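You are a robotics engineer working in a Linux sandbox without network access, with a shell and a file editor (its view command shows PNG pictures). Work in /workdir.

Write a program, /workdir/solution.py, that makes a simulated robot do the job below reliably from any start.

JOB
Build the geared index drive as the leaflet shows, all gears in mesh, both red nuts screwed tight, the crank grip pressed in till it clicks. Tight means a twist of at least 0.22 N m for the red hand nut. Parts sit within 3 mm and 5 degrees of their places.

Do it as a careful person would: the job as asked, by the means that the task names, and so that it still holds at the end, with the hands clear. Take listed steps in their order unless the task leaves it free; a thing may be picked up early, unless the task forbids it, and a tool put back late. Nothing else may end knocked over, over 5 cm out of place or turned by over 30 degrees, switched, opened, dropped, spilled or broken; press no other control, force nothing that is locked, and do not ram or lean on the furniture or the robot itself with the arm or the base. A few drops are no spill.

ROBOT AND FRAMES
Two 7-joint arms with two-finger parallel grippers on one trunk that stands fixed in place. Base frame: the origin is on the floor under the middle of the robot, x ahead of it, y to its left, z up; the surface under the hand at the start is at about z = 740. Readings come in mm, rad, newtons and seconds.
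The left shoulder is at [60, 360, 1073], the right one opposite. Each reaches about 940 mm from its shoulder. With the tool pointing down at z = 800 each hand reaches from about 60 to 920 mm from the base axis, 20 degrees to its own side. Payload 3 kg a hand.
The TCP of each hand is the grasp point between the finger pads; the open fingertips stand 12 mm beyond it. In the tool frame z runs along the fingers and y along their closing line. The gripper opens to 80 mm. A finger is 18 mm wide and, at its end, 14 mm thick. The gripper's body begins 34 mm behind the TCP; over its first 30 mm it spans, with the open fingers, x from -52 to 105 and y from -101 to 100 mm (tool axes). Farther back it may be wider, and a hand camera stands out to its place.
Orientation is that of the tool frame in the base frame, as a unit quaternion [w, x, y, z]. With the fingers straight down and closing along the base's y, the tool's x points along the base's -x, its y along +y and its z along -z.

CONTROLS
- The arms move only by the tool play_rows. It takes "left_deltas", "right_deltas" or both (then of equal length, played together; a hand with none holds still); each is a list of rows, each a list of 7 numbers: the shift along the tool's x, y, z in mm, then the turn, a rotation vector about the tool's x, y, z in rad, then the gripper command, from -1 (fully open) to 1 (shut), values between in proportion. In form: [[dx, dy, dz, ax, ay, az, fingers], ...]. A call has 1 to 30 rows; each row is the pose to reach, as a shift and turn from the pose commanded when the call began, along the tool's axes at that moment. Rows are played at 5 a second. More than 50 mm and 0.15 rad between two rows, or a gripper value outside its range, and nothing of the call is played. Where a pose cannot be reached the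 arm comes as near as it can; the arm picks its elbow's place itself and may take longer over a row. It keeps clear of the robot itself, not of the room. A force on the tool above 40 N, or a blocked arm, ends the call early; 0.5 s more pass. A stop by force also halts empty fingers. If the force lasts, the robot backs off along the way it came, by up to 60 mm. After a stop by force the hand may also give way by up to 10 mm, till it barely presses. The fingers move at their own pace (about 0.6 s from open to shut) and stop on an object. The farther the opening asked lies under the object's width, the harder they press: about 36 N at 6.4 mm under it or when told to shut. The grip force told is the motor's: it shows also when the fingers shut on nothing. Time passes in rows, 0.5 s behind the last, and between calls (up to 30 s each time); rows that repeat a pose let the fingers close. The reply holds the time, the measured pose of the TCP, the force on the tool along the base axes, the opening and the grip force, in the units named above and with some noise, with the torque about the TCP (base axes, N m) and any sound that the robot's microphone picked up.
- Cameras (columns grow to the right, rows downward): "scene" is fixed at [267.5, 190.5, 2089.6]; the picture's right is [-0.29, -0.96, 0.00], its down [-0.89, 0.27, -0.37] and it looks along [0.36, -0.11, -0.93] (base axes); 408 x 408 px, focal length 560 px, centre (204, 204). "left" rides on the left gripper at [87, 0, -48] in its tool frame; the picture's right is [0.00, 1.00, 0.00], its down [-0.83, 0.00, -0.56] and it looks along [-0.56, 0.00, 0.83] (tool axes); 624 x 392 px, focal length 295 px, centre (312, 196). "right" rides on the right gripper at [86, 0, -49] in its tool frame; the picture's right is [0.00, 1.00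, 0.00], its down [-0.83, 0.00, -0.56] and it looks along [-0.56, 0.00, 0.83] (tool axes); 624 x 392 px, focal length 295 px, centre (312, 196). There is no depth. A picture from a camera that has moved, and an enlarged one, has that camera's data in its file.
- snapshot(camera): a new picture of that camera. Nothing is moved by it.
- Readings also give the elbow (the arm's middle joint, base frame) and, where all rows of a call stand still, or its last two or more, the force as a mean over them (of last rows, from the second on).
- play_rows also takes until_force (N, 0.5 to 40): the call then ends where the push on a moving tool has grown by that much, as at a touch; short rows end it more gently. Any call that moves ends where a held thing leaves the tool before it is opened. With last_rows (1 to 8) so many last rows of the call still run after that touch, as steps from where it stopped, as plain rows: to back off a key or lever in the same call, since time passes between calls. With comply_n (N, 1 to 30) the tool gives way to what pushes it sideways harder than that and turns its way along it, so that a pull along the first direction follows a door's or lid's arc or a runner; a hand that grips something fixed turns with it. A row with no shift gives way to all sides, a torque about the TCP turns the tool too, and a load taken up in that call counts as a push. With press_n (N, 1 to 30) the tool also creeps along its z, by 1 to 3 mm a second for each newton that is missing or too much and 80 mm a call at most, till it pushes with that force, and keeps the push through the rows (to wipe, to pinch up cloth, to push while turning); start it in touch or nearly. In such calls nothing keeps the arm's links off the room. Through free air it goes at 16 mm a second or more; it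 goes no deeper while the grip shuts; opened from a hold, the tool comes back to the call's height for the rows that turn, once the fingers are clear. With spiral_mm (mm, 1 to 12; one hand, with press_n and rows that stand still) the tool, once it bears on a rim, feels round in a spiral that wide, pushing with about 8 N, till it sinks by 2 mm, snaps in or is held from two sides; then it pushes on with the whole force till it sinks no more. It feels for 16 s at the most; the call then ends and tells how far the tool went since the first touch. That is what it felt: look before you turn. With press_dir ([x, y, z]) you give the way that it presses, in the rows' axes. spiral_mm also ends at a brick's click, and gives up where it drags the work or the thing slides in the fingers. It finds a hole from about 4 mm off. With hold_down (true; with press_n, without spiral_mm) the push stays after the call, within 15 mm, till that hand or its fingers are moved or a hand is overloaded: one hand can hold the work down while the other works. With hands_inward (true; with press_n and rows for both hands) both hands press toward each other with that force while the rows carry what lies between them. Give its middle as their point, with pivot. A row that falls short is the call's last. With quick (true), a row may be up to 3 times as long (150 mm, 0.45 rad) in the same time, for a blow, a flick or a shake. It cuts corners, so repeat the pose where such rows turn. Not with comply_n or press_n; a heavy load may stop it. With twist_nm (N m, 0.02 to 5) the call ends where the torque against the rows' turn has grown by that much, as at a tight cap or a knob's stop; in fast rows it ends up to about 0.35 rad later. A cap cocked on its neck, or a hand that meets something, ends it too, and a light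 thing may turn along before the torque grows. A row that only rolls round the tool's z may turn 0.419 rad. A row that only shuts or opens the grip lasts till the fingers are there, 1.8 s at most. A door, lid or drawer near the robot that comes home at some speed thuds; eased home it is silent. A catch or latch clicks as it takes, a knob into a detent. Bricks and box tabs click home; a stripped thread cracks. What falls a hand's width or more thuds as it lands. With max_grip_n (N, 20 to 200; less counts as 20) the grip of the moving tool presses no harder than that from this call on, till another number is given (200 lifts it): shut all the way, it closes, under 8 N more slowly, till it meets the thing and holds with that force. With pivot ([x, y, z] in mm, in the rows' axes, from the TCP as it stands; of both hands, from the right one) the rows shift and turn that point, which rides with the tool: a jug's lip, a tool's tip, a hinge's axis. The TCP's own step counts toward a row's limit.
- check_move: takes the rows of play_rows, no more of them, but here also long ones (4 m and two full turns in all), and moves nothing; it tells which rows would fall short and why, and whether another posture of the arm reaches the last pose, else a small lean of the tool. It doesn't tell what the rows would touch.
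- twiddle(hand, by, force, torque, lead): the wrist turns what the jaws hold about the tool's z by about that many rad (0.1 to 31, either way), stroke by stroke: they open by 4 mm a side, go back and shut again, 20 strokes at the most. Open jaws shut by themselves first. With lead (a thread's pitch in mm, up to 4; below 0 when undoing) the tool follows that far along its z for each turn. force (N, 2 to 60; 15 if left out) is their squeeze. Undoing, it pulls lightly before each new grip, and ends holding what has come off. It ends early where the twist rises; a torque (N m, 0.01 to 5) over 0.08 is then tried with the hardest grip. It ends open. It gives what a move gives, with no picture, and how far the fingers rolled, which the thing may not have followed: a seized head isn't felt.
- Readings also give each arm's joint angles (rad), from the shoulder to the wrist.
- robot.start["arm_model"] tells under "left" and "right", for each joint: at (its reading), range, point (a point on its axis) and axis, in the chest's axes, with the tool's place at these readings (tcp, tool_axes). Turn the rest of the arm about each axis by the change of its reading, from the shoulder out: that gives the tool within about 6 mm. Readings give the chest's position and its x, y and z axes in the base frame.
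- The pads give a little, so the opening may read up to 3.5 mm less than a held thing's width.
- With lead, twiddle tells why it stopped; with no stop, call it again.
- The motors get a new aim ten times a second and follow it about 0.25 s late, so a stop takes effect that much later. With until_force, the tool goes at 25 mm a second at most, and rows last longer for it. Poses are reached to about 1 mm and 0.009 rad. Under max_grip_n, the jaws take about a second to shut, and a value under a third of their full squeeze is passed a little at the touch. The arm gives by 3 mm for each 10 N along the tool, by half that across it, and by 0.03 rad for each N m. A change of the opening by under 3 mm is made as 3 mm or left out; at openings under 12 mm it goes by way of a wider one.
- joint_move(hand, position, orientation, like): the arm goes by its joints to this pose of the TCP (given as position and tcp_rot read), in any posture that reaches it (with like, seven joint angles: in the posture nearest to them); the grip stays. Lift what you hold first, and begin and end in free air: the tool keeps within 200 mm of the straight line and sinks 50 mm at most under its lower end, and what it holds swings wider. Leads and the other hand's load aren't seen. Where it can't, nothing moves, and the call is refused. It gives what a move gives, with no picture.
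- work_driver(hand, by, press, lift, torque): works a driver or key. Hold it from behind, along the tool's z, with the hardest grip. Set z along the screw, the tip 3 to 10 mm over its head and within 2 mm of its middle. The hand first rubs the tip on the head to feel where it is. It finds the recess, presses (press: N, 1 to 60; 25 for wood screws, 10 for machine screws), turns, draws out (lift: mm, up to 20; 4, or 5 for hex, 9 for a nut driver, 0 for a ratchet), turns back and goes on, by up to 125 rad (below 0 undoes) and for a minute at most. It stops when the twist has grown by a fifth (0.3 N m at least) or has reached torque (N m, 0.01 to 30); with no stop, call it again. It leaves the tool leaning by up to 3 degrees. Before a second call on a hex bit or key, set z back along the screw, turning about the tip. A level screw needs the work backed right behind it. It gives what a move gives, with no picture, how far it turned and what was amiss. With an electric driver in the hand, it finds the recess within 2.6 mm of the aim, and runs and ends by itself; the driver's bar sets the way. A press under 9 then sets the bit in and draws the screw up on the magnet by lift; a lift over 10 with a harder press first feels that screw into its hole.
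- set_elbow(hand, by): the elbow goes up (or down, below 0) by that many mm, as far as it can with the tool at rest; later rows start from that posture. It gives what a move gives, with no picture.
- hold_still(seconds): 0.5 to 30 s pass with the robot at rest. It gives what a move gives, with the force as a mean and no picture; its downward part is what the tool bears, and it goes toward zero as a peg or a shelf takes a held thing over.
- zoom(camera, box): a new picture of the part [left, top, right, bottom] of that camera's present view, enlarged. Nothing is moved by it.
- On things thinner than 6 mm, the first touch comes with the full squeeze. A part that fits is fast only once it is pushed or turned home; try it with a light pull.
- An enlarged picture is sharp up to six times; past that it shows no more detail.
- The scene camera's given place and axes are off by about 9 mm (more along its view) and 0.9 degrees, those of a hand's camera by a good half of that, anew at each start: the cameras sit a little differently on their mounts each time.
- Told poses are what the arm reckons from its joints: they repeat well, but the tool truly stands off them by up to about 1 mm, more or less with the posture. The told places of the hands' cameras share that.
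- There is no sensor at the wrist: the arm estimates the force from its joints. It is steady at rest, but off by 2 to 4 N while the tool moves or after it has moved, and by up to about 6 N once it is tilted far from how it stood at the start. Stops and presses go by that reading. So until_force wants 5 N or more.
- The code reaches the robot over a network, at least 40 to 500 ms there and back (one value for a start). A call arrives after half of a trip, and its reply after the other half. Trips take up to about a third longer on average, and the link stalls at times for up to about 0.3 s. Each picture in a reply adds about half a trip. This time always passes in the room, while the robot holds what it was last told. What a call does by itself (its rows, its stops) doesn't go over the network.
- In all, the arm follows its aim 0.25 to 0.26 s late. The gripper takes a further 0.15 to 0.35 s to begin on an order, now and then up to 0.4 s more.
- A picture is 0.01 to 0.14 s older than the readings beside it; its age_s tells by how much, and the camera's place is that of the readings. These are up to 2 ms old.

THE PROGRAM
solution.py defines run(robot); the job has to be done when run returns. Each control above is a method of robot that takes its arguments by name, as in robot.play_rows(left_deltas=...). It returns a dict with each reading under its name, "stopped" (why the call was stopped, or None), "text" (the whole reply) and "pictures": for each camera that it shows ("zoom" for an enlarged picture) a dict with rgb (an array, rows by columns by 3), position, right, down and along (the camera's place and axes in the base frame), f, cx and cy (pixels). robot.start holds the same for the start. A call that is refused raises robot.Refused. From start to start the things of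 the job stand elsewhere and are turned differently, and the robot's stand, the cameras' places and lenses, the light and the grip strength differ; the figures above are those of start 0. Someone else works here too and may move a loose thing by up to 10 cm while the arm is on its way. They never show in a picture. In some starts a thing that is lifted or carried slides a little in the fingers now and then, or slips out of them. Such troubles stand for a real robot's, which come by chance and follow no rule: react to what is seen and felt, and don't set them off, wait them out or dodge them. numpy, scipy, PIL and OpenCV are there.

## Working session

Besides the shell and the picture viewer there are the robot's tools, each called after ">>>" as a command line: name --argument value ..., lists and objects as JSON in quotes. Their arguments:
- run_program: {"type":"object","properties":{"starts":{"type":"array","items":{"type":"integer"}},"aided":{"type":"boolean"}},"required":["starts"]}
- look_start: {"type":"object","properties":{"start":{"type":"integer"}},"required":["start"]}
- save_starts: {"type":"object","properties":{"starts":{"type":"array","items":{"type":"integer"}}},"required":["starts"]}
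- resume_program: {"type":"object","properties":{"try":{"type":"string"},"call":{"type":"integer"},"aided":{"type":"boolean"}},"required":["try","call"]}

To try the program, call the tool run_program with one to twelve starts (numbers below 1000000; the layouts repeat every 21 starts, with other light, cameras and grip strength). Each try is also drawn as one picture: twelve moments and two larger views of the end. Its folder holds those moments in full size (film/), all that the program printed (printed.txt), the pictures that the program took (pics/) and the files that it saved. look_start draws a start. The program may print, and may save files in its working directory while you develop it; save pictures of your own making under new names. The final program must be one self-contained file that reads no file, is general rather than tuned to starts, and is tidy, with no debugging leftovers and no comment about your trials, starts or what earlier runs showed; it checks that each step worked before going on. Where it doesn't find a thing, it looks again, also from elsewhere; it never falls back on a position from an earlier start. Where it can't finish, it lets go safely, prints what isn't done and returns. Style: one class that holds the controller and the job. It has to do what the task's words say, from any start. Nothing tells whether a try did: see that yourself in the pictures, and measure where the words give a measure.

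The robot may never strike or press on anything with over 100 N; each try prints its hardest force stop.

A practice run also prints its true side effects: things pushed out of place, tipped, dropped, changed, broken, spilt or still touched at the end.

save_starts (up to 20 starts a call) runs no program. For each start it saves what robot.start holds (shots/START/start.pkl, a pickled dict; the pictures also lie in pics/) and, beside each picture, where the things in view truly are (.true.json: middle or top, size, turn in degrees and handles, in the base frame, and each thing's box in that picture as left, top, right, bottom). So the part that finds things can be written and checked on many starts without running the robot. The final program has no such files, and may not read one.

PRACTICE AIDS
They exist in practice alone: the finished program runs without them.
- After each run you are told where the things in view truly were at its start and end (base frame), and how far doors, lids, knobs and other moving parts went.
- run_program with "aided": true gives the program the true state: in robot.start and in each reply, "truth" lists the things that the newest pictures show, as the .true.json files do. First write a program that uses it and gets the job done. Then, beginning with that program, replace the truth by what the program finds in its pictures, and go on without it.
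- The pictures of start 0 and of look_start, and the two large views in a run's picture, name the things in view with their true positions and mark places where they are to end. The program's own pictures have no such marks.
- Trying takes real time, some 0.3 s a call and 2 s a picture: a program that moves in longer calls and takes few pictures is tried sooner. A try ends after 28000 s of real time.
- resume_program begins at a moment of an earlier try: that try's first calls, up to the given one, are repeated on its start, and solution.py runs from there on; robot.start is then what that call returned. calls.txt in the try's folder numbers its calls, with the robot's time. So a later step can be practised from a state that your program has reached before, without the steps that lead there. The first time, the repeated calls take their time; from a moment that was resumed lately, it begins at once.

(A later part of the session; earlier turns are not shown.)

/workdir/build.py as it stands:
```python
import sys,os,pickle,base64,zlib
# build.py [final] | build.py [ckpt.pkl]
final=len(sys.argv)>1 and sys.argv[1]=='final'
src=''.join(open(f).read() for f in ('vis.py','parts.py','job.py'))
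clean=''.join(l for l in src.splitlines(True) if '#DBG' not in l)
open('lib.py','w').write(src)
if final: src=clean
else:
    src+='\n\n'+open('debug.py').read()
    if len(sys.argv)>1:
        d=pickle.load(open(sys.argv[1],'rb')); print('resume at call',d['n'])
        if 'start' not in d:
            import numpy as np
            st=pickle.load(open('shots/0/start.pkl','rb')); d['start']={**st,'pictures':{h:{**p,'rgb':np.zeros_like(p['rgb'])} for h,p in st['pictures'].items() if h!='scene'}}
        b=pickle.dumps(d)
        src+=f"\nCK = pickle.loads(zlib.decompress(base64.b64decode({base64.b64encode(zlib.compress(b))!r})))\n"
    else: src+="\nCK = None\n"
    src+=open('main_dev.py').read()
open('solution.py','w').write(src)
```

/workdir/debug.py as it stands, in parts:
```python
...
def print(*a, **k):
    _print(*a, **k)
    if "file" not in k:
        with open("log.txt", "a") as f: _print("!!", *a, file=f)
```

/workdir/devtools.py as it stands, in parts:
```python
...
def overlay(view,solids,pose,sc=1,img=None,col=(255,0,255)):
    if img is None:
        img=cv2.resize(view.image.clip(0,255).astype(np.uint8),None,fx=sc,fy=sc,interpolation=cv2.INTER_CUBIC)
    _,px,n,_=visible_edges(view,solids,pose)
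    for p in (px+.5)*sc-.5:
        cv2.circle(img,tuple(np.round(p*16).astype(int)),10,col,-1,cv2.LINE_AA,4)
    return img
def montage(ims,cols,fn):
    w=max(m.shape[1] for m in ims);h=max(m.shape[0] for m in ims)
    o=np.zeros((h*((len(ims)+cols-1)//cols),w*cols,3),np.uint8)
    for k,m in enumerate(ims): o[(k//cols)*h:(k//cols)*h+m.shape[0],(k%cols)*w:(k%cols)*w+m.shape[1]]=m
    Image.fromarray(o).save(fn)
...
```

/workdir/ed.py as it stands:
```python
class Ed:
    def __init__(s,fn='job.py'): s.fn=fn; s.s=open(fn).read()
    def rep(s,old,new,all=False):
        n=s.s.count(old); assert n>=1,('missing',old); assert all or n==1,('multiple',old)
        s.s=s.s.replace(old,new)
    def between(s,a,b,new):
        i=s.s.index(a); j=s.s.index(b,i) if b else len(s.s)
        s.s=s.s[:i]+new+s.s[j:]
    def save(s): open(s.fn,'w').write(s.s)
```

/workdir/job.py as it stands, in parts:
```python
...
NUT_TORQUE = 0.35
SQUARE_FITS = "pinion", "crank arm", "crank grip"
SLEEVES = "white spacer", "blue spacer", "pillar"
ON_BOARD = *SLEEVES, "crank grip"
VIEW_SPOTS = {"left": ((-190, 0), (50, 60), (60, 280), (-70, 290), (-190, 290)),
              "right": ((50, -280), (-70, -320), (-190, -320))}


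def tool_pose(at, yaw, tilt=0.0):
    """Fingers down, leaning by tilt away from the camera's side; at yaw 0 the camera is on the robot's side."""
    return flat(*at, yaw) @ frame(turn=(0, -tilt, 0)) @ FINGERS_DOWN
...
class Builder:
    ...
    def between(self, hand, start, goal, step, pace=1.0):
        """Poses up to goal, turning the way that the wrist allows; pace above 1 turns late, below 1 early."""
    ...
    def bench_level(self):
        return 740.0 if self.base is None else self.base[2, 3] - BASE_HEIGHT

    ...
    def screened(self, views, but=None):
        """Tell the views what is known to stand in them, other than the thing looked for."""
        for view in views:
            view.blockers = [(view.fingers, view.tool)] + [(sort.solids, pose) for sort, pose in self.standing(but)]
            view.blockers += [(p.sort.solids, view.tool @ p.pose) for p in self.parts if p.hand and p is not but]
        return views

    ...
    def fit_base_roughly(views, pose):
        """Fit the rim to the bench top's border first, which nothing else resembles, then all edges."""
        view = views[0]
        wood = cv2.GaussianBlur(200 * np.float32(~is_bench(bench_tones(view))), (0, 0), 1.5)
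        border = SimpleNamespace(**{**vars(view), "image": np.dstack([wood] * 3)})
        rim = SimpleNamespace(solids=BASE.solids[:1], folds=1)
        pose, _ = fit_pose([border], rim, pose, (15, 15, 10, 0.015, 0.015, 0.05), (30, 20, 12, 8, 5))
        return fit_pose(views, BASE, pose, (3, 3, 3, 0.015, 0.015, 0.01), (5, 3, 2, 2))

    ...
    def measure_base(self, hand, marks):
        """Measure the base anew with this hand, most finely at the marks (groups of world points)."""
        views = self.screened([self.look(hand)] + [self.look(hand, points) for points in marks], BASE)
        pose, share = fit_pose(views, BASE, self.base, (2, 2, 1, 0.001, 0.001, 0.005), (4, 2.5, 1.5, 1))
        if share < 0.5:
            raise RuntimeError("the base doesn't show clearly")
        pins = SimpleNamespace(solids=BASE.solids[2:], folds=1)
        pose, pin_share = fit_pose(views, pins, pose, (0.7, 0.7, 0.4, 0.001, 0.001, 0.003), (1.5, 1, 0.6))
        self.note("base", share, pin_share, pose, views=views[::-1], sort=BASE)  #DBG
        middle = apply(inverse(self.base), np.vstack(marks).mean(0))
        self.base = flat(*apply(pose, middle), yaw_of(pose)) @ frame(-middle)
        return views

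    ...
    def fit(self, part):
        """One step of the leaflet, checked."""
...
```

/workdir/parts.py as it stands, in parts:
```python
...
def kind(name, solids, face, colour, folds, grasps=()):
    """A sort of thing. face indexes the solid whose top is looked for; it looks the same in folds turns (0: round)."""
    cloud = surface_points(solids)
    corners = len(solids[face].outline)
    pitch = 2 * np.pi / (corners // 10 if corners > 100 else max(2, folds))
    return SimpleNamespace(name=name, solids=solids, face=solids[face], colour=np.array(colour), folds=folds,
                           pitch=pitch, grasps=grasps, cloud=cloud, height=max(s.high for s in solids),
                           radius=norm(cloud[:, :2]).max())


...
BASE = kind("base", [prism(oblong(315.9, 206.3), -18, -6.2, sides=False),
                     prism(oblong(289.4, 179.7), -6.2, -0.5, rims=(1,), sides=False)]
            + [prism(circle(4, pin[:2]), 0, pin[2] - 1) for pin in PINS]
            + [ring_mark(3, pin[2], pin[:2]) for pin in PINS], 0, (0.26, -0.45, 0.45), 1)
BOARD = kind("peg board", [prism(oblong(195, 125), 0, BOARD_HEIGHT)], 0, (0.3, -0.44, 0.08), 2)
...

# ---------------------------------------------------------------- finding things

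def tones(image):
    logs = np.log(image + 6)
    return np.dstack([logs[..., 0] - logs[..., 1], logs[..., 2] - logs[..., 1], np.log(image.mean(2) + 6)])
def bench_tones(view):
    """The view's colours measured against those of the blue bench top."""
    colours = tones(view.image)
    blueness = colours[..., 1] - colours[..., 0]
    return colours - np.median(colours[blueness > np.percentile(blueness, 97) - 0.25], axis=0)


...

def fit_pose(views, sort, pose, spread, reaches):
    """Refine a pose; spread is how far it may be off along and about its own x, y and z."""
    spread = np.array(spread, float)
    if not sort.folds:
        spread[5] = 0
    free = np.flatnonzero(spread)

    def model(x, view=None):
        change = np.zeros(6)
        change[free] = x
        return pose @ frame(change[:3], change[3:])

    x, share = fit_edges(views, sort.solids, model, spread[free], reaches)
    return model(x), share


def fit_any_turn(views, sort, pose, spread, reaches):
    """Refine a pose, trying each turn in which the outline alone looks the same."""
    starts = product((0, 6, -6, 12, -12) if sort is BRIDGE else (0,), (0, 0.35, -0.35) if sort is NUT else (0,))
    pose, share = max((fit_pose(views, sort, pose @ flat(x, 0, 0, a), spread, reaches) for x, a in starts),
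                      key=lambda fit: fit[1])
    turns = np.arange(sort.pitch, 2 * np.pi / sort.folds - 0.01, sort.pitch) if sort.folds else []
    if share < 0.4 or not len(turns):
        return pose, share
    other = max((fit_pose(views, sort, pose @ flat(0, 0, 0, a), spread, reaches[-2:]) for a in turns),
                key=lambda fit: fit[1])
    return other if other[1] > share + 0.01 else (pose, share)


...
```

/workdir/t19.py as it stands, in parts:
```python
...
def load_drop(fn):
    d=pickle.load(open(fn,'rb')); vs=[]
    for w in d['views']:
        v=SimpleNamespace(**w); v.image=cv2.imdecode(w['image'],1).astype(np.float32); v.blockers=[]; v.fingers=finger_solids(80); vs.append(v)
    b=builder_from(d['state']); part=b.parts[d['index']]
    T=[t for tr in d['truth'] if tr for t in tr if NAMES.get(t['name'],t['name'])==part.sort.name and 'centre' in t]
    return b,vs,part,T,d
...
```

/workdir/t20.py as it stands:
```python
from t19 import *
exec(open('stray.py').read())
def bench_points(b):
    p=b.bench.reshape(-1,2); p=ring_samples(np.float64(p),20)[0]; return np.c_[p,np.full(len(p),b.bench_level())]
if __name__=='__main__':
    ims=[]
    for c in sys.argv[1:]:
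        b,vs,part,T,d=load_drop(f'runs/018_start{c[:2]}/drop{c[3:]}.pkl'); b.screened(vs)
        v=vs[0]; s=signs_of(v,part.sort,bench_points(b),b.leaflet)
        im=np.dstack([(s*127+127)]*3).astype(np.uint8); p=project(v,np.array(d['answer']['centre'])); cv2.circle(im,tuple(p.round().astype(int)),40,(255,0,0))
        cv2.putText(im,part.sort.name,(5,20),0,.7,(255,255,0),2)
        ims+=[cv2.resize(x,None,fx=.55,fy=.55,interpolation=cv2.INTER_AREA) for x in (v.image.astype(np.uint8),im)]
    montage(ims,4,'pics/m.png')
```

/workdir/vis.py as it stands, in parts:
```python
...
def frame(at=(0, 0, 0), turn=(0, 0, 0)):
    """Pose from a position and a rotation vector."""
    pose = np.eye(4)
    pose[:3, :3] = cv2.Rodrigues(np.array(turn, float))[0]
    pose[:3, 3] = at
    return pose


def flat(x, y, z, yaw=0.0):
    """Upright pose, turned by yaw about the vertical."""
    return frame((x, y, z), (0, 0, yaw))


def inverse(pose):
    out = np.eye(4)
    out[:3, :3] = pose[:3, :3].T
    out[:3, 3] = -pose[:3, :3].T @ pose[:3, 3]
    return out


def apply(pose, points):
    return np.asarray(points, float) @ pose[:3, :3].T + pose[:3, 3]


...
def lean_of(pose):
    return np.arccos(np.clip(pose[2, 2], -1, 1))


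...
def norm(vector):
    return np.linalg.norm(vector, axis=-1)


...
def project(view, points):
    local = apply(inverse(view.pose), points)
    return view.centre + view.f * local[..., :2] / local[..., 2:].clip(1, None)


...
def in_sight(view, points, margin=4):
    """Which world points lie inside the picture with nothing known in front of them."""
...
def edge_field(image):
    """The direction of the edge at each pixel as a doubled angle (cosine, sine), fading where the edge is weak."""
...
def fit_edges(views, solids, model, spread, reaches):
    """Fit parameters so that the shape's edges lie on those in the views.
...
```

View /workdir/pics/m.png

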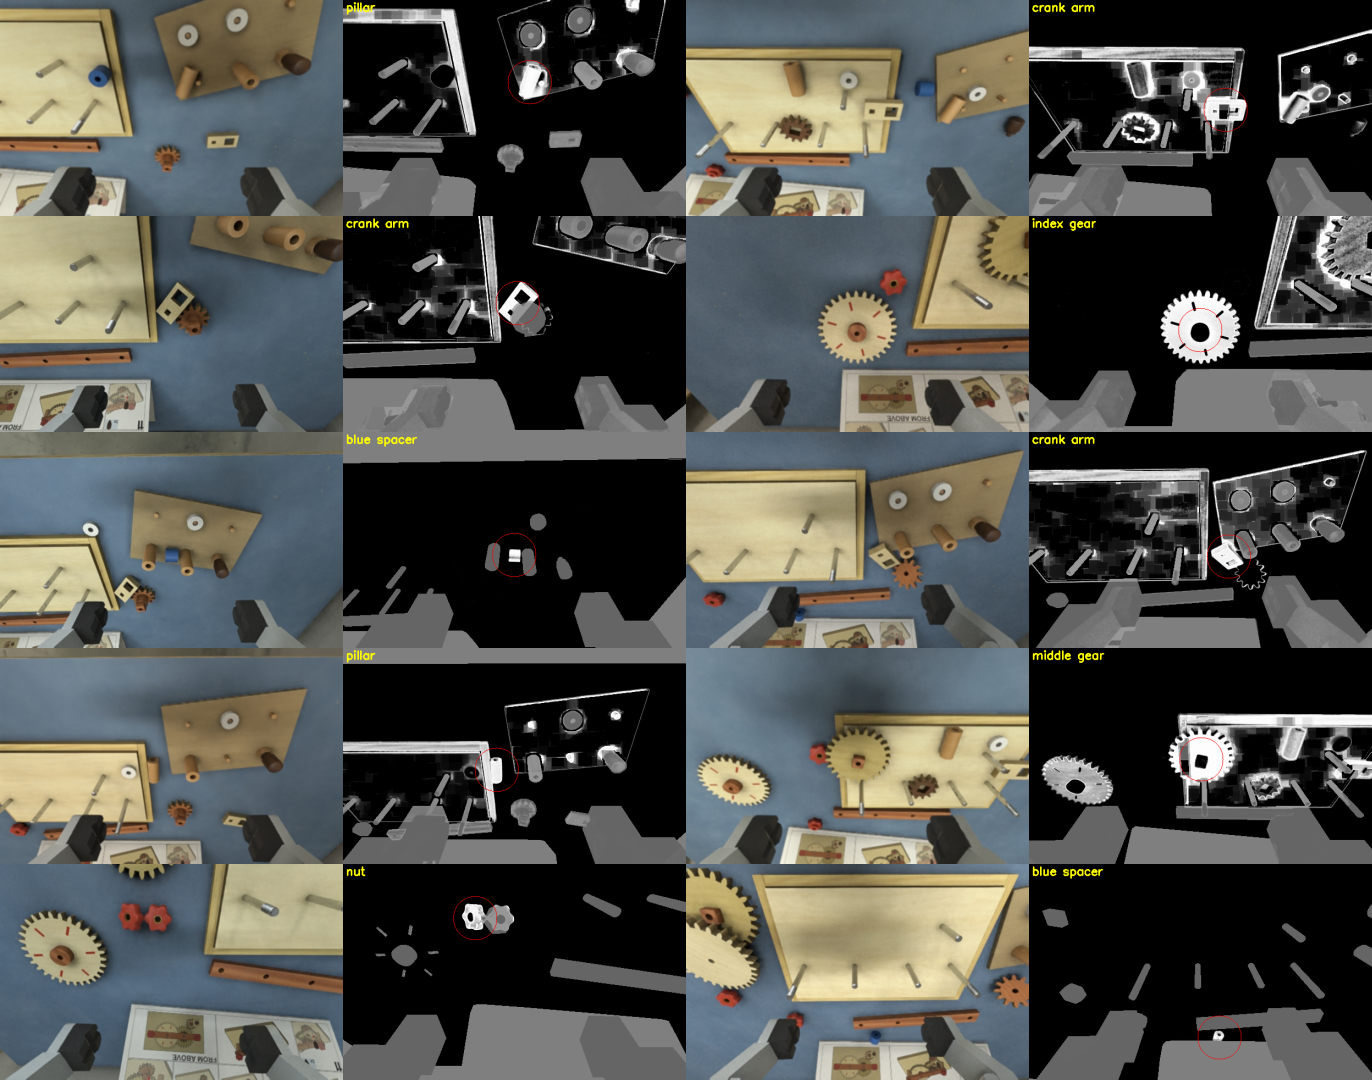

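```bash
cd /workdir && cat > stray.py <<'E'


# ---------------------------------------------------------------- finding things that have fallen

def fill_hull(canvas, view, points, value):
    points = points[apply(inverse(view.pose), points)[:, 2] > 15]
    if len(points) > 2:
        cv2.fillConvexPoly(canvas, cv2.convexHull(np.int32(project(view, points).round())), value)


def signs_of(view, sort, top, leaflet):
    """Per pixel, from -1 to 1, how much it is like this sort and unlike the known things; 0 where there's no telling.

    top and leaflet are points that outline the bench top and the leaflet.
    """
    owner, plain = np.zeros(view.size[::-1], np.uint8), [1]
    fill_hull(owner, view, top, 1)
    fill_hull(owner, view, leaflet, 0)
    solids = [(solid, pose) for solids, pose in view.blockers for solid in solids]
    for i, (solid, pose) in enumerate(sorted(solids, key=lambda s: apply(s[1], (0, 0, s[0].high))[2]), 2):
        corners = np.vstack([np.c_[solid.outline, np.full(len(solid.outline), z)] for z in (solid.low, solid.high)])
        fill_hull(owner, view, apply(pose, corners), 0 if any(solid is finger for finger in view.fingers) else i)
        plain += [i] * (solid is BASE.solids[1] or solid is BOARD.face)
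    colours, unlike = bench_tones(view), np.zeros(owner.shape)
    for i in np.unique(owner):
        unlike[owner == i] = norm((colours[owner == i] - np.median(colours[owner == i], axis=0)) / [0.05, 0.07, 0.4])
    square, plain = np.ones((7, 7), np.uint8), np.isin(owner, plain)
    inner = plain & (cv2.erode(owner, square) == cv2.dilate(owner, square))
    edges = cv2.morphologyEx(norm(edge_field(view.image)) * inner, cv2.MORPH_CLOSE, np.ones((15, 15), np.uint8))
    like = np.exp(-0.5 * (((colours - sort.colour + [0, 0, 0.25]) / [0.16, 0.2, 0.7]) ** 4).sum(-1))
    odd = np.where(plain, np.maximum(unlike - 1, 2 * edges - 0.6), unlike / 3 - 1).clip(0, 1)
    signs = np.where(plain, 2 * like * odd - 1, like * (0.3 + odd) - 0.3)
    return np.float32(signs * (owner > 0))


def support(views, points, blur):
    """The views' mean sign at each world point, blurred by so many pixels."""
    total = 0
    for view in views:
        signs = np.pad(cv2.GaussianBlur(view.signs, (0, 0), blur), 1)
        pixels = (project(view, points) + 1.5).clip(0, view.size + 1).astype(int)
        total = total + signs[pixels[..., 1], pixels[..., 0]]
    return total / len(views)


def likely_spots(views, sort, top, count):
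    """Places over the bench top where the views show something of this sort, the likeliest first."""
    low, high = top.min(0), top.max(0) + [0, 0, 85]
    grid = np.stack(np.meshgrid(*(np.arange(a + 5, b, 5) for a, b in zip(low, high))), -1).reshape(-1, 3)
    merit = support(views, grid, np.clip(sort.radius / 2.5, 4, 12)) - (grid[:, 2] - low[2]) / 600
    spots = []
    while len(spots) < count and merit.max() > 0.15 / len(views):
        spots.append(grid[merit.argmax()])
        merit[norm(grid[:, :2] - spots[-1][:2]) < min(sort.radius, 40) + 10] = -9
    return spots


def tumbled_poses(views, sort, spot, level, count):
    """Poses of any attitude near a spot in which the thing covers its signs, by a random search that narrows."""
    chance = np.random.default_rng(0)
    points = chance.choice(sort.cloud, 70) - sort.middle
    turns = Rotation.random(12000, random_state=0)
    places = spot + chance.normal(0, 3 + sort.radius / 5, (len(turns), 3))
    for keep, width in ((300, 1), (200, 0.7), (120, 0.5), (80, 0.35), (60, 0.2), (60, 0)):
        world = points @ turns.as_matrix().transpose(0, 2, 1) + places[:, None]
        merit = support(views, world, 1 + 3 * width).mean(1) - (level - world[..., 2].min(1)).clip(0, None) / 15
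        best = np.argsort(-merit)[:keep] if width == 1 else merit.reshape(-1, 20).argmax(1) + np.arange(0, len(merit), 20)
        best = best[np.argsort(-merit[best])[:keep]].repeat(20)
        turns = turns[best] * Rotation.from_rotvec(chance.normal(0, 0.25 * width, (len(best), 3)))
        places = places[best] + chance.normal(0, 3 * width, (len(best), 3))
    poses = []
    for turn, place in zip(turns[::20].as_rotvec(), places[::20]):
        pose = right_way_up(sort, frame(place, turn) @ frame(-sort.middle))
        if len(poses) < count and all(unlikeness(sort, pose, other) > 4 for other in poses):
            poses.append(pose)
    return poses


def right_way_up(sort, pose):
    """A thing whose two faces are alike never lies upside down."""
    if sort.name in TWO_FACED and pose[2, 2] < 0:
        return pose @ frame((0, 0, sort.height), (np.pi, 0, 0))
    return pose


def unlikeness(sort, one, other):
    """How far apart two poses are in mm, apart from a turn about the thing's own axis if that hardly shows."""
    ends = [(0, 0, sort.middle[2] + z) for z in (-sort.radius, sort.radius)]
    ends += [(sort.radius, 0, 0)] * (sort.folds == 1)
    return norm(apply(one, ends) - apply(other, ends)).max()


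def find_tumbled(views, sort, spot, level):
    """The pose near a spot, of any attitude, that suits the views best, and the share of its edges that show."""
    spread = 4, 4, 4, *[min(0.2, 5 / sort.radius)] * 3
    guesses = tumbled_poses(views, sort, spot, level, 8)
    guesses += [pose @ frame(2 * sort.middle, (np.pi, 0, 0)) for pose in guesses[:3] if sort.name not in TWO_FACED]
    turns = np.arange(0, sort.pitch, sort.pitch / (3 if sort.folds > 1 else 2)) if sort.folds else [0]
    fits = [fit_pose(views, sort, pose @ flat(0, 0, 0, a), spread, (5, 3.5, 2)) for pose in guesses for a in turns]
    fits = [fit_any_turn(views, sort, pose, spread, (2.5, 2, 1.5)) for pose, _ in sorted(fits, key=lambda f: -f[1])[:3]]
    pose, share = max(fits, key=lambda fit: fit[1])
    return right_way_up(sort, pose), share
E
python3 - <<'E'
from ed import Ed
e=Ed('parts.py')
e.rep('''radius=norm(cloud[:, :2]).max())''','''radius=norm(cloud[:, :2]).max(), middle=np.array([0, 0, max(s.high for s in solids) / 2]))''')
e.rep('''

# ---------------------------------------------------------------- finding things
''','''
SQUARE_FITS = "pinion", "crank arm", "crank grip"
SLEEVES = "white spacer", "blue spacer", "pillar"
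ON_BOARD = *SLEEVES, "crank grip"
TWO_FACED = *SLEEVES, "pinion", "bridge", "crank arm"


# ---------------------------------------------------------------- finding things
''')
e.between('def fit_pose(views','def fit_any_turn','''def fit_pose(views, sort, pose, spread, reaches):
    """Refine a pose; spread is how far it may be off along and about the world's x, y and z."""
    spread = np.array(spread, float)
    free, middle = np.flatnonzero(spread), frame(apply(pose, sort.middle))

    def model(x, view=None):
        change = np.zeros(6)
        change[free] = x
        return middle @ frame(change[:3], change[3:]) @ inverse(middle) @ pose

    x, share = fit_edges(views, sort.solids, model, spread[free], reaches)
    return model(x), share


''')
e.save()
e=Ed()
e.rep('''SQUARE_FITS = "pinion", "crank arm", "crank grip"
SLEEVES = "white spacer", "blue spacer", "pillar"
ON_BOARD = *SLEEVES, "crank grip"
''','')
e.rep("SimpleNamespace(solids=BASE.solids[:1], folds=1)","SimpleNamespace(solids=BASE.solids[:1], middle=np.zeros(3))")
e.rep("SimpleNamespace(solids=BASE.solids[2:], folds=1)","SimpleNamespace(solids=BASE.solids[2:], middle=BASE.middle)")
e.save()
E
sed -i "s/('vis.py','parts.py','job.py')/('vis.py','parts.py','stray.py','job.py')/" build.py; python3 build.py; sed -i '/exec(open/d' t20.py
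cat > t21.py <<'E'
import os; os.environ['OMP_NUM_THREADS']='1'; os.environ['OPENBLAS_NUM_THREADS']='1'
from t20 import *
import time; cv2.setNumThreads(1)
def case(c,show=None):
    b,vs,part,T,d=load_drop(f'runs/018_start{c[:2]}/drop{c[3:]}.pkl'); b.screened(vs); a=d['answer']; sort=part.sort
    if a['centre'][2]<700: return
    t=time.time(); top=bench_points(b)
    for v in vs: v.signs=signs_of(v,sort,top,b.leaflet)
    spots=likely_spots(vs,sort,top,4); out=[]; best=None
    for s in spots:
        pose,share=find_tumbled(vs,sort,s,b.bench_level())
        e=norm(apply(pose,sort.middle)-a['centre']); tilt=np.degrees(lean_of(pose))
        want=min(a['tilt'],180-a['tilt']) if sort.name in TWO_FACED else a['tilt']
        good=e<3.5 and abs(tilt-want)<6
        out.append(f"{'OK' if good else '--'}{share:.2f}(s{norm(s-a['centre']):.0f} e{e:.1f} t{tilt-want:.0f})")
        if good or norm(s-a['centre'])<20: best=pose
        if good: break
    seen=sum(in_sight(v,np.array([a['centre']]))[0] for v in vs)
    print(c,f"{sort.name:12s} t{a['tilt']:3d} v{seen} {time.time()-t:3.0f}s",*out,flush=True)
    if show is not None and best is not None:
        for v in vs:
            im=overlay(v,sort.solids,best,3); p=(project(v,np.array(a['centre']))*3).astype(int); r=int(sort.radius*5+30)
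            im=np.pad(im,((1000,1000),(1000,1000),(0,0)))[p[1]+1000-r:p[1]+1000+r,p[0]+1000-r:p[0]+1000+r]; show.append(cv2.resize(im,(220,220),interpolation=cv2.INTER_AREA))
if __name__=='__main__':
    cs=sys.argv[1:]
    if len(cs[0])==2: 
        for s in cs:
            for fn in sorted(glob.glob(f'runs/018_start{s}/drop*.pkl')): case(s+'/'+fn[-6:-4])
    else:
        ims=[]
        for c in cs: case(c,ims)
        montage(ims,6,'pics/m.png')
E
(timeout 570 python3 t21.py 42 43 44 45 > /tmp/a.txt 2>&1 & timeout 570 python3 t21.py 46 47 48 49 > /tmp/b.txt 2>&1; wait); cat /tmp/a.txt /tmp/b.txt
```

```text
42/00 blue spacer  t  0 v3   1s --0.47(s3 e2.2 t87)
42/01 pillar       t 90 v3   1s OK0.69(s12 e0.8 t-1)
42/02 index gear   t  0 v3  10s --0.31(s35 e3.2 t166) --0.42(s37 e3.1 t171) --0.31(s38 e7.8 t171) --0.32(s43 e5.8 t172)
42/03 nut          t 41 v3   2s --0.41(s9 e7.6 t58)
42/04 pillar       t 90 v3   1s OK0.76(s13 e0.4 t-0)
42/05 pinion       t  0 v3   1s --0.37(s9 e6.2 t18)
42/06 crank grip   t 91 v3   3s --0.52(s4 e0.6 t29) --0.50(s25 e1.2 t31) --0.34(s128 e125.4 t-19) OK0.91(s19 e1.9 t-3)
42/07 white spacer t  0 v3   2s --0.45(s7 e1.8 t87) OK0.73(s27 e0.7 t1)
42/08 nut          t180 v3   3s --0.42(s214 e215.9 t-124) --0.46(s5 e6.4 t-126)
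42/09 white spacer t180 v3   2s --0.45(s6 e2.5 t47) --0.69(s198 e193.2 t14) --0.72(s186 e193.2 t14) --0.44(s25 e1.5 t39)
42/11 crank arm    t  0 v3   1s OK0.90(s21 e0.6 t1)
42/12 middle gear  t  1 v3   5s --0.32(s29 e10.3 t13) --0.20(s40 e12.4 t159) --0.25(s147 e163.1 t135) --0.40(s226 e236.3 t175)
43/00 white spacer t  0 v3   2s --0.44(s6 e4.9 t29) --0.45(s27 e6.0 t54)
43/01 pinion       t 19 v3   2s --0.43(s20 e11.4 t37)
43/02 crank arm    t  0 v3   1s OK0.94(s10 e0.7 t1)
43/03 white spacer t 90 v3   2s --0.51(s100 e92.6 t-68) OK0.71(s6 e1.4 t-4)
43/04 index gear   t  0 v3  10s --0.26(s35 e8.3 t160) --0.46(s45 e15.8 t176) --0.33(s46 e13.2 t169) --0.35(s50 e13.1 t172)
43/05 crank grip   t 91 v3   1s OK0.86(s8 e1.6 t-2)
43/06 blue spacer  t  0 v3   1s --0.44(s5 e4.5 t56)
43/07 pillar       t  0 v3   2s --0.34(s29 e13.2 t73) --0.37(s142 e127.2 t51) OK0.83(s20 e0.4 t0)
43/08 crank gear   t125 v3   2s --0.35(s11 e9.6 t-83)
43/09 pillar       t  0 v3   2s --0.38(s36 e28.6 t63) --0.34(s99 e89.6 t47) --0.34(s30 e22.6 t84) --0.31(s92 e103.3 t75)
44/00 white spacer t  0 v3   1s OK0.81(s3 e1.6 t1)
44/01 crank arm    t 24 v3   1s OK0.92(s12 e1.3 t-0)
44/02 nut          t180 v3   2s --0.53(s4 e2.2 t-123)
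44/03 blue spacer  t 90 v3   1s --0.62(s7 e3.8 t-19)
44/04 pillar       t 90 v3   1s OK0.86(s9 e1.6 t-0)
44/05 nut          t  0 v3   3s --0.37(s6 e3.9 t43) --0.83(s123 e121.5 t179)
44/06 white spacer t  0 v3   2s --0.47(s8 e1.3 t53) --0.87(s103 e110.6 t3) --0.89(s123 e110.6 t4) --0.31(s73 e72.5 t82)
44/07 pillar       t  0 v3   1s OK0.98(s21 e1.8 t0)
44/08 middle gear  t  0 v3   6s --0.36(s30 e6.6 t23) --0.27(s44 e7.5 t155) --0.32(s39 e9.0 t26) --0.32(s56 e7.2 t34)
44/09 index gear   t 12 v3   7s --0.27(s36 e7.6 t-9) --0.28(s42 e15.1 t161) --0.31(s38 e9.9 t165) --0.28(s66 e16.5 t162)
44/10 pinion       t  0 v3   1s --0.51(s21 e3.7 t56)
44/11 crank grip   t 91 v3   1s --0.73(s13 e2.0 t8) --0.69(s9 e2.0 t8)
45/00 white spacer t  0 v3   3s --0.43(s4 e1.8 t89) --0.40(s25 e0.4 t83) --0.82(s418 e398.4 t80) --0.78(s393 e375.1 t70)
45/02 middle gear  t180 v2   5s --0.28(s59 e48.5 t-158) --0.30(s29 e31.8 t-150) --0.28(s110 e92.2 t-17) --0.32(s62 e44.9 t-167)
45/03 pillar       t 90 v3   1s --0.58(s6 e4.4 t-3) OK0.56(s14 e3.4 t-4)
45/04 nut          t180 v2   2s --0.49(s6 e10.8 t-33)
45/05 crank arm    t  0 v3   1s OK0.95(s13 e1.1 t0)
45/06 pinion       t180 v3   1s --0.38(s20 e6.1 t19)
45/07 nut          t155 v3   3s --0.48(s7 e2.0 t-7) --0.52(s207 e212.1 t-11)
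45/08 white spacer t180 v3   2s --0.90(s118 e120.3 t1) --0.47(s3 e1.0 t39) --0.51(s137 e119.5 t37) --0.45(s99 e119.3 t56)
45/09 crank gear   t125 v2   2s --0.31(s10 e11.6 t-32)
45/10 pillar       t 90 v3   2s --0.55(s9 e6.7 t-11) --0.68(s217 e213.6 t-5) --0.39(s18 e18.7 t-26) --0.78(s201 e212.5 t-1)
45/11 crank grip   t 91 v3   1s OK0.90(s15 e1.1 t-1)
46/00 white spacer t180 v3   3s --0.43(s7 e1.7 t90) --0.45(s24 e3.2 t61) --0.73(s375 e371.9 t77) --0.75(s350 e367.9 t77)
46/01 nut          t180 v3   3s --0.45(s130 e131.8 t-35) --0.46(s7 e5.7 t-145)
46/02 pinion       t  0 v3   2s --0.46(s8 e5.0 t12)
46/03 crank arm    t  0 v3   1s OK0.90(s10 e0.9 t1)
46/04 white spacer t  0 v3   1s OK0.80(s7 e0.2 t4)
46/05 index gear   t 11 v3   9s --0.30(s36 e9.5 t165) --0.23(s46 e19.3 t2) --0.27(s39 e11.6 t159) --0.24(s54 e16.4 t140)
46/06 pillar       t 90 v3   1s OK0.78(s6 e0.7 t-0)
46/07 crank gear   t  0 v3   2s --0.41(s10 e3.8 t118)
46/08 pillar       t 90 v3   1s OK0.79(s4 e0.3 t-0)
46/09 crank grip   t 91 v3   1s --0.56(s5 e6.4 t31)
46/10 middle gear  t  0 v3   5s --0.22(s39 e13.6 t152) --0.21(s29 e15.8 t21) --0.29(s27 e9.0 t155) --0.27(s208 e204.8 t16)
47/00 middle gear  t  0 v3   8s --0.25(s29 e17.5 t21) --0.24(s43 e20.6 t5) --0.29(s30 e13.9 t20) --0.24(s56 e16.8 t16)
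47/01 pillar       t 90 v3   1s OK0.81(s10 e1.8 t-1)
47/02 crank arm    t  0 v3   1s OK0.91(s9 e1.7 t1)
47/03 nut          t180 v3   2s --0.50(s4 e3.1 t-120)
47/04 crank grip   t 91 v3   2s --0.56(s10 e5.1 t18) --0.57(s17 e3.4 t15)
47/05 pinion       t180 v3   1s OK0.73(s20 e1.5 t1)
47/06 white spacer t180 v3   1s OK0.68(s3 e1.6 t2)
47/07 nut          t 90 v3   2s --0.59(s5 e5.6 t2)
47/08 crank gear   t  0 v3   2s OK0.79(s11 e2.0 t0)
47/09 white spacer t  0 v3   2s --0.40(s7 e1.0 t75) --0.44(s75 e68.8 t84) --0.41(s28 e4.3 t59)
47/10 pillar       t 90 v3   1s OK0.69(s9 e2.2 t-1)
47/11 blue spacer  t  0 v3   1s --0.45(s8 e3.4 t78)
48/00 index gear   t170 v3  10s --0.54(s28 e12.2 t-160) --0.20(s47 e21.3 t-24) --0.27(s33 e6.1 t-7) --0.23(s59 e9.3 t-9)
48/01 crank gear   t125 v3   2s --0.37(s15 e10.5 t-21)
48/02 blue spacer  t 90 v2   1s --0.57(s15 e8.4 t-48) OK0.74(s16 e3.3 t-4)
48/03 crank arm    t 13 v3   1s OK0.87(s7 e1.8 t-0)
48/04 crank grip   t 94 v3   1s OK0.92(s7 e1.8 t-1)
48/05 white spacer t140 v3   1s OK0.76(s1 e1.3 t2)
48/06 white spacer t 90 v3   1s OK0.81(s4 e0.4 t-1)
48/07 pillar       t 90 v3   1s OK0.63(s9 e0.9 t-0)
48/08 pillar       t  0 v3   2s --0.65(s43 e35.7 t89) --0.46(s19 e35.9 t79) --0.64(s51 e36.1 t88) --0.34(s98 e98.0 t42)
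48/09 pinion       t  0 v3   2s --0.45(s344 e341.9 t37) --0.44(s9 e7.0 t18)
49/00 nut          t 36 v3   2s --0.38(s9 e5.2 t31)
49/01 crank arm    t  0 v3   1s OK0.91(s8 e1.2 t1)
49/02 middle gear  t180 v3   5s --0.25(s18 e9.2 t-22) --0.27(s34 e14.0 t-170) --0.26(s45 e14.2 t-171)
49/03 crank grip   t 91 v3   2s --0.50(s5 e4.6 t41) OK0.86(s29 e0.9 t-4)
49/04 pillar       t 90 v3   1s OK0.81(s11 e1.2 t-1)
49/05 white spacer t  0 v3   3s --0.49(s8 e1.4 t39) --0.39(s85 e81.6 t56) --0.43(s37 e2.0 t31) --0.42(s86 e81.4 t57)
49/06 pinion       t  0 v3   1s --0.43(s6 e6.0 t17)
49/07 index gear   t180 v3   7s --0.40(s26 e2.9 t-8) --0.27(s26 e6.2 t-9) --0.23(s51 e19.0 t-25) --0.19(s51 e18.6 t-24)
49/08 crank gear   t  0 v3   2s OK0.84(s14 e0.6 t0)
49/09 pillar       t  0 v3   2s --0.73(s61 e65.0 t89) --0.75(s70 e65.1 t89) --0.28(s117 e101.2 t78) OK0.96(s21 e1.5 t0)
49/10 blue spacer  t  0 v3   1s --0.41(s3 e4.1 t87)
49/11 white spacer t 23 v3   1s OK0.92(s1 e0.8 t-1)
```

```bash
cd /workdir && ls && wc -l vis.py parts.py stray.py job.py build.py
```

```text
build.py
cal0.pkl
debug.py
devtools.py
ed.py
explore_lib.py
job.py
job_v1.py
job_v2.py
lg.sh
lib.py
main_dev.py
main_drop.py
main_std.py
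mont.py
parts.py
pics
runs
shots
showlog.py
solution.py
start0
stray.py
t1.py
t10.py
t11.py
t12.py
t13.py
t14.py
t15.py
t16.py
t17.py
t18.py
t19.py
t2.py
t20.py
t21.py
t3.py
t4.py
t5.py
t6.py
t7.py
t8.py
t9.py
tr.sh
tru.py
vis.py
  282 vis.py
  217 parts.py
  102 stray.py
 1040 job.py
   19 build.py
 1660 total
```

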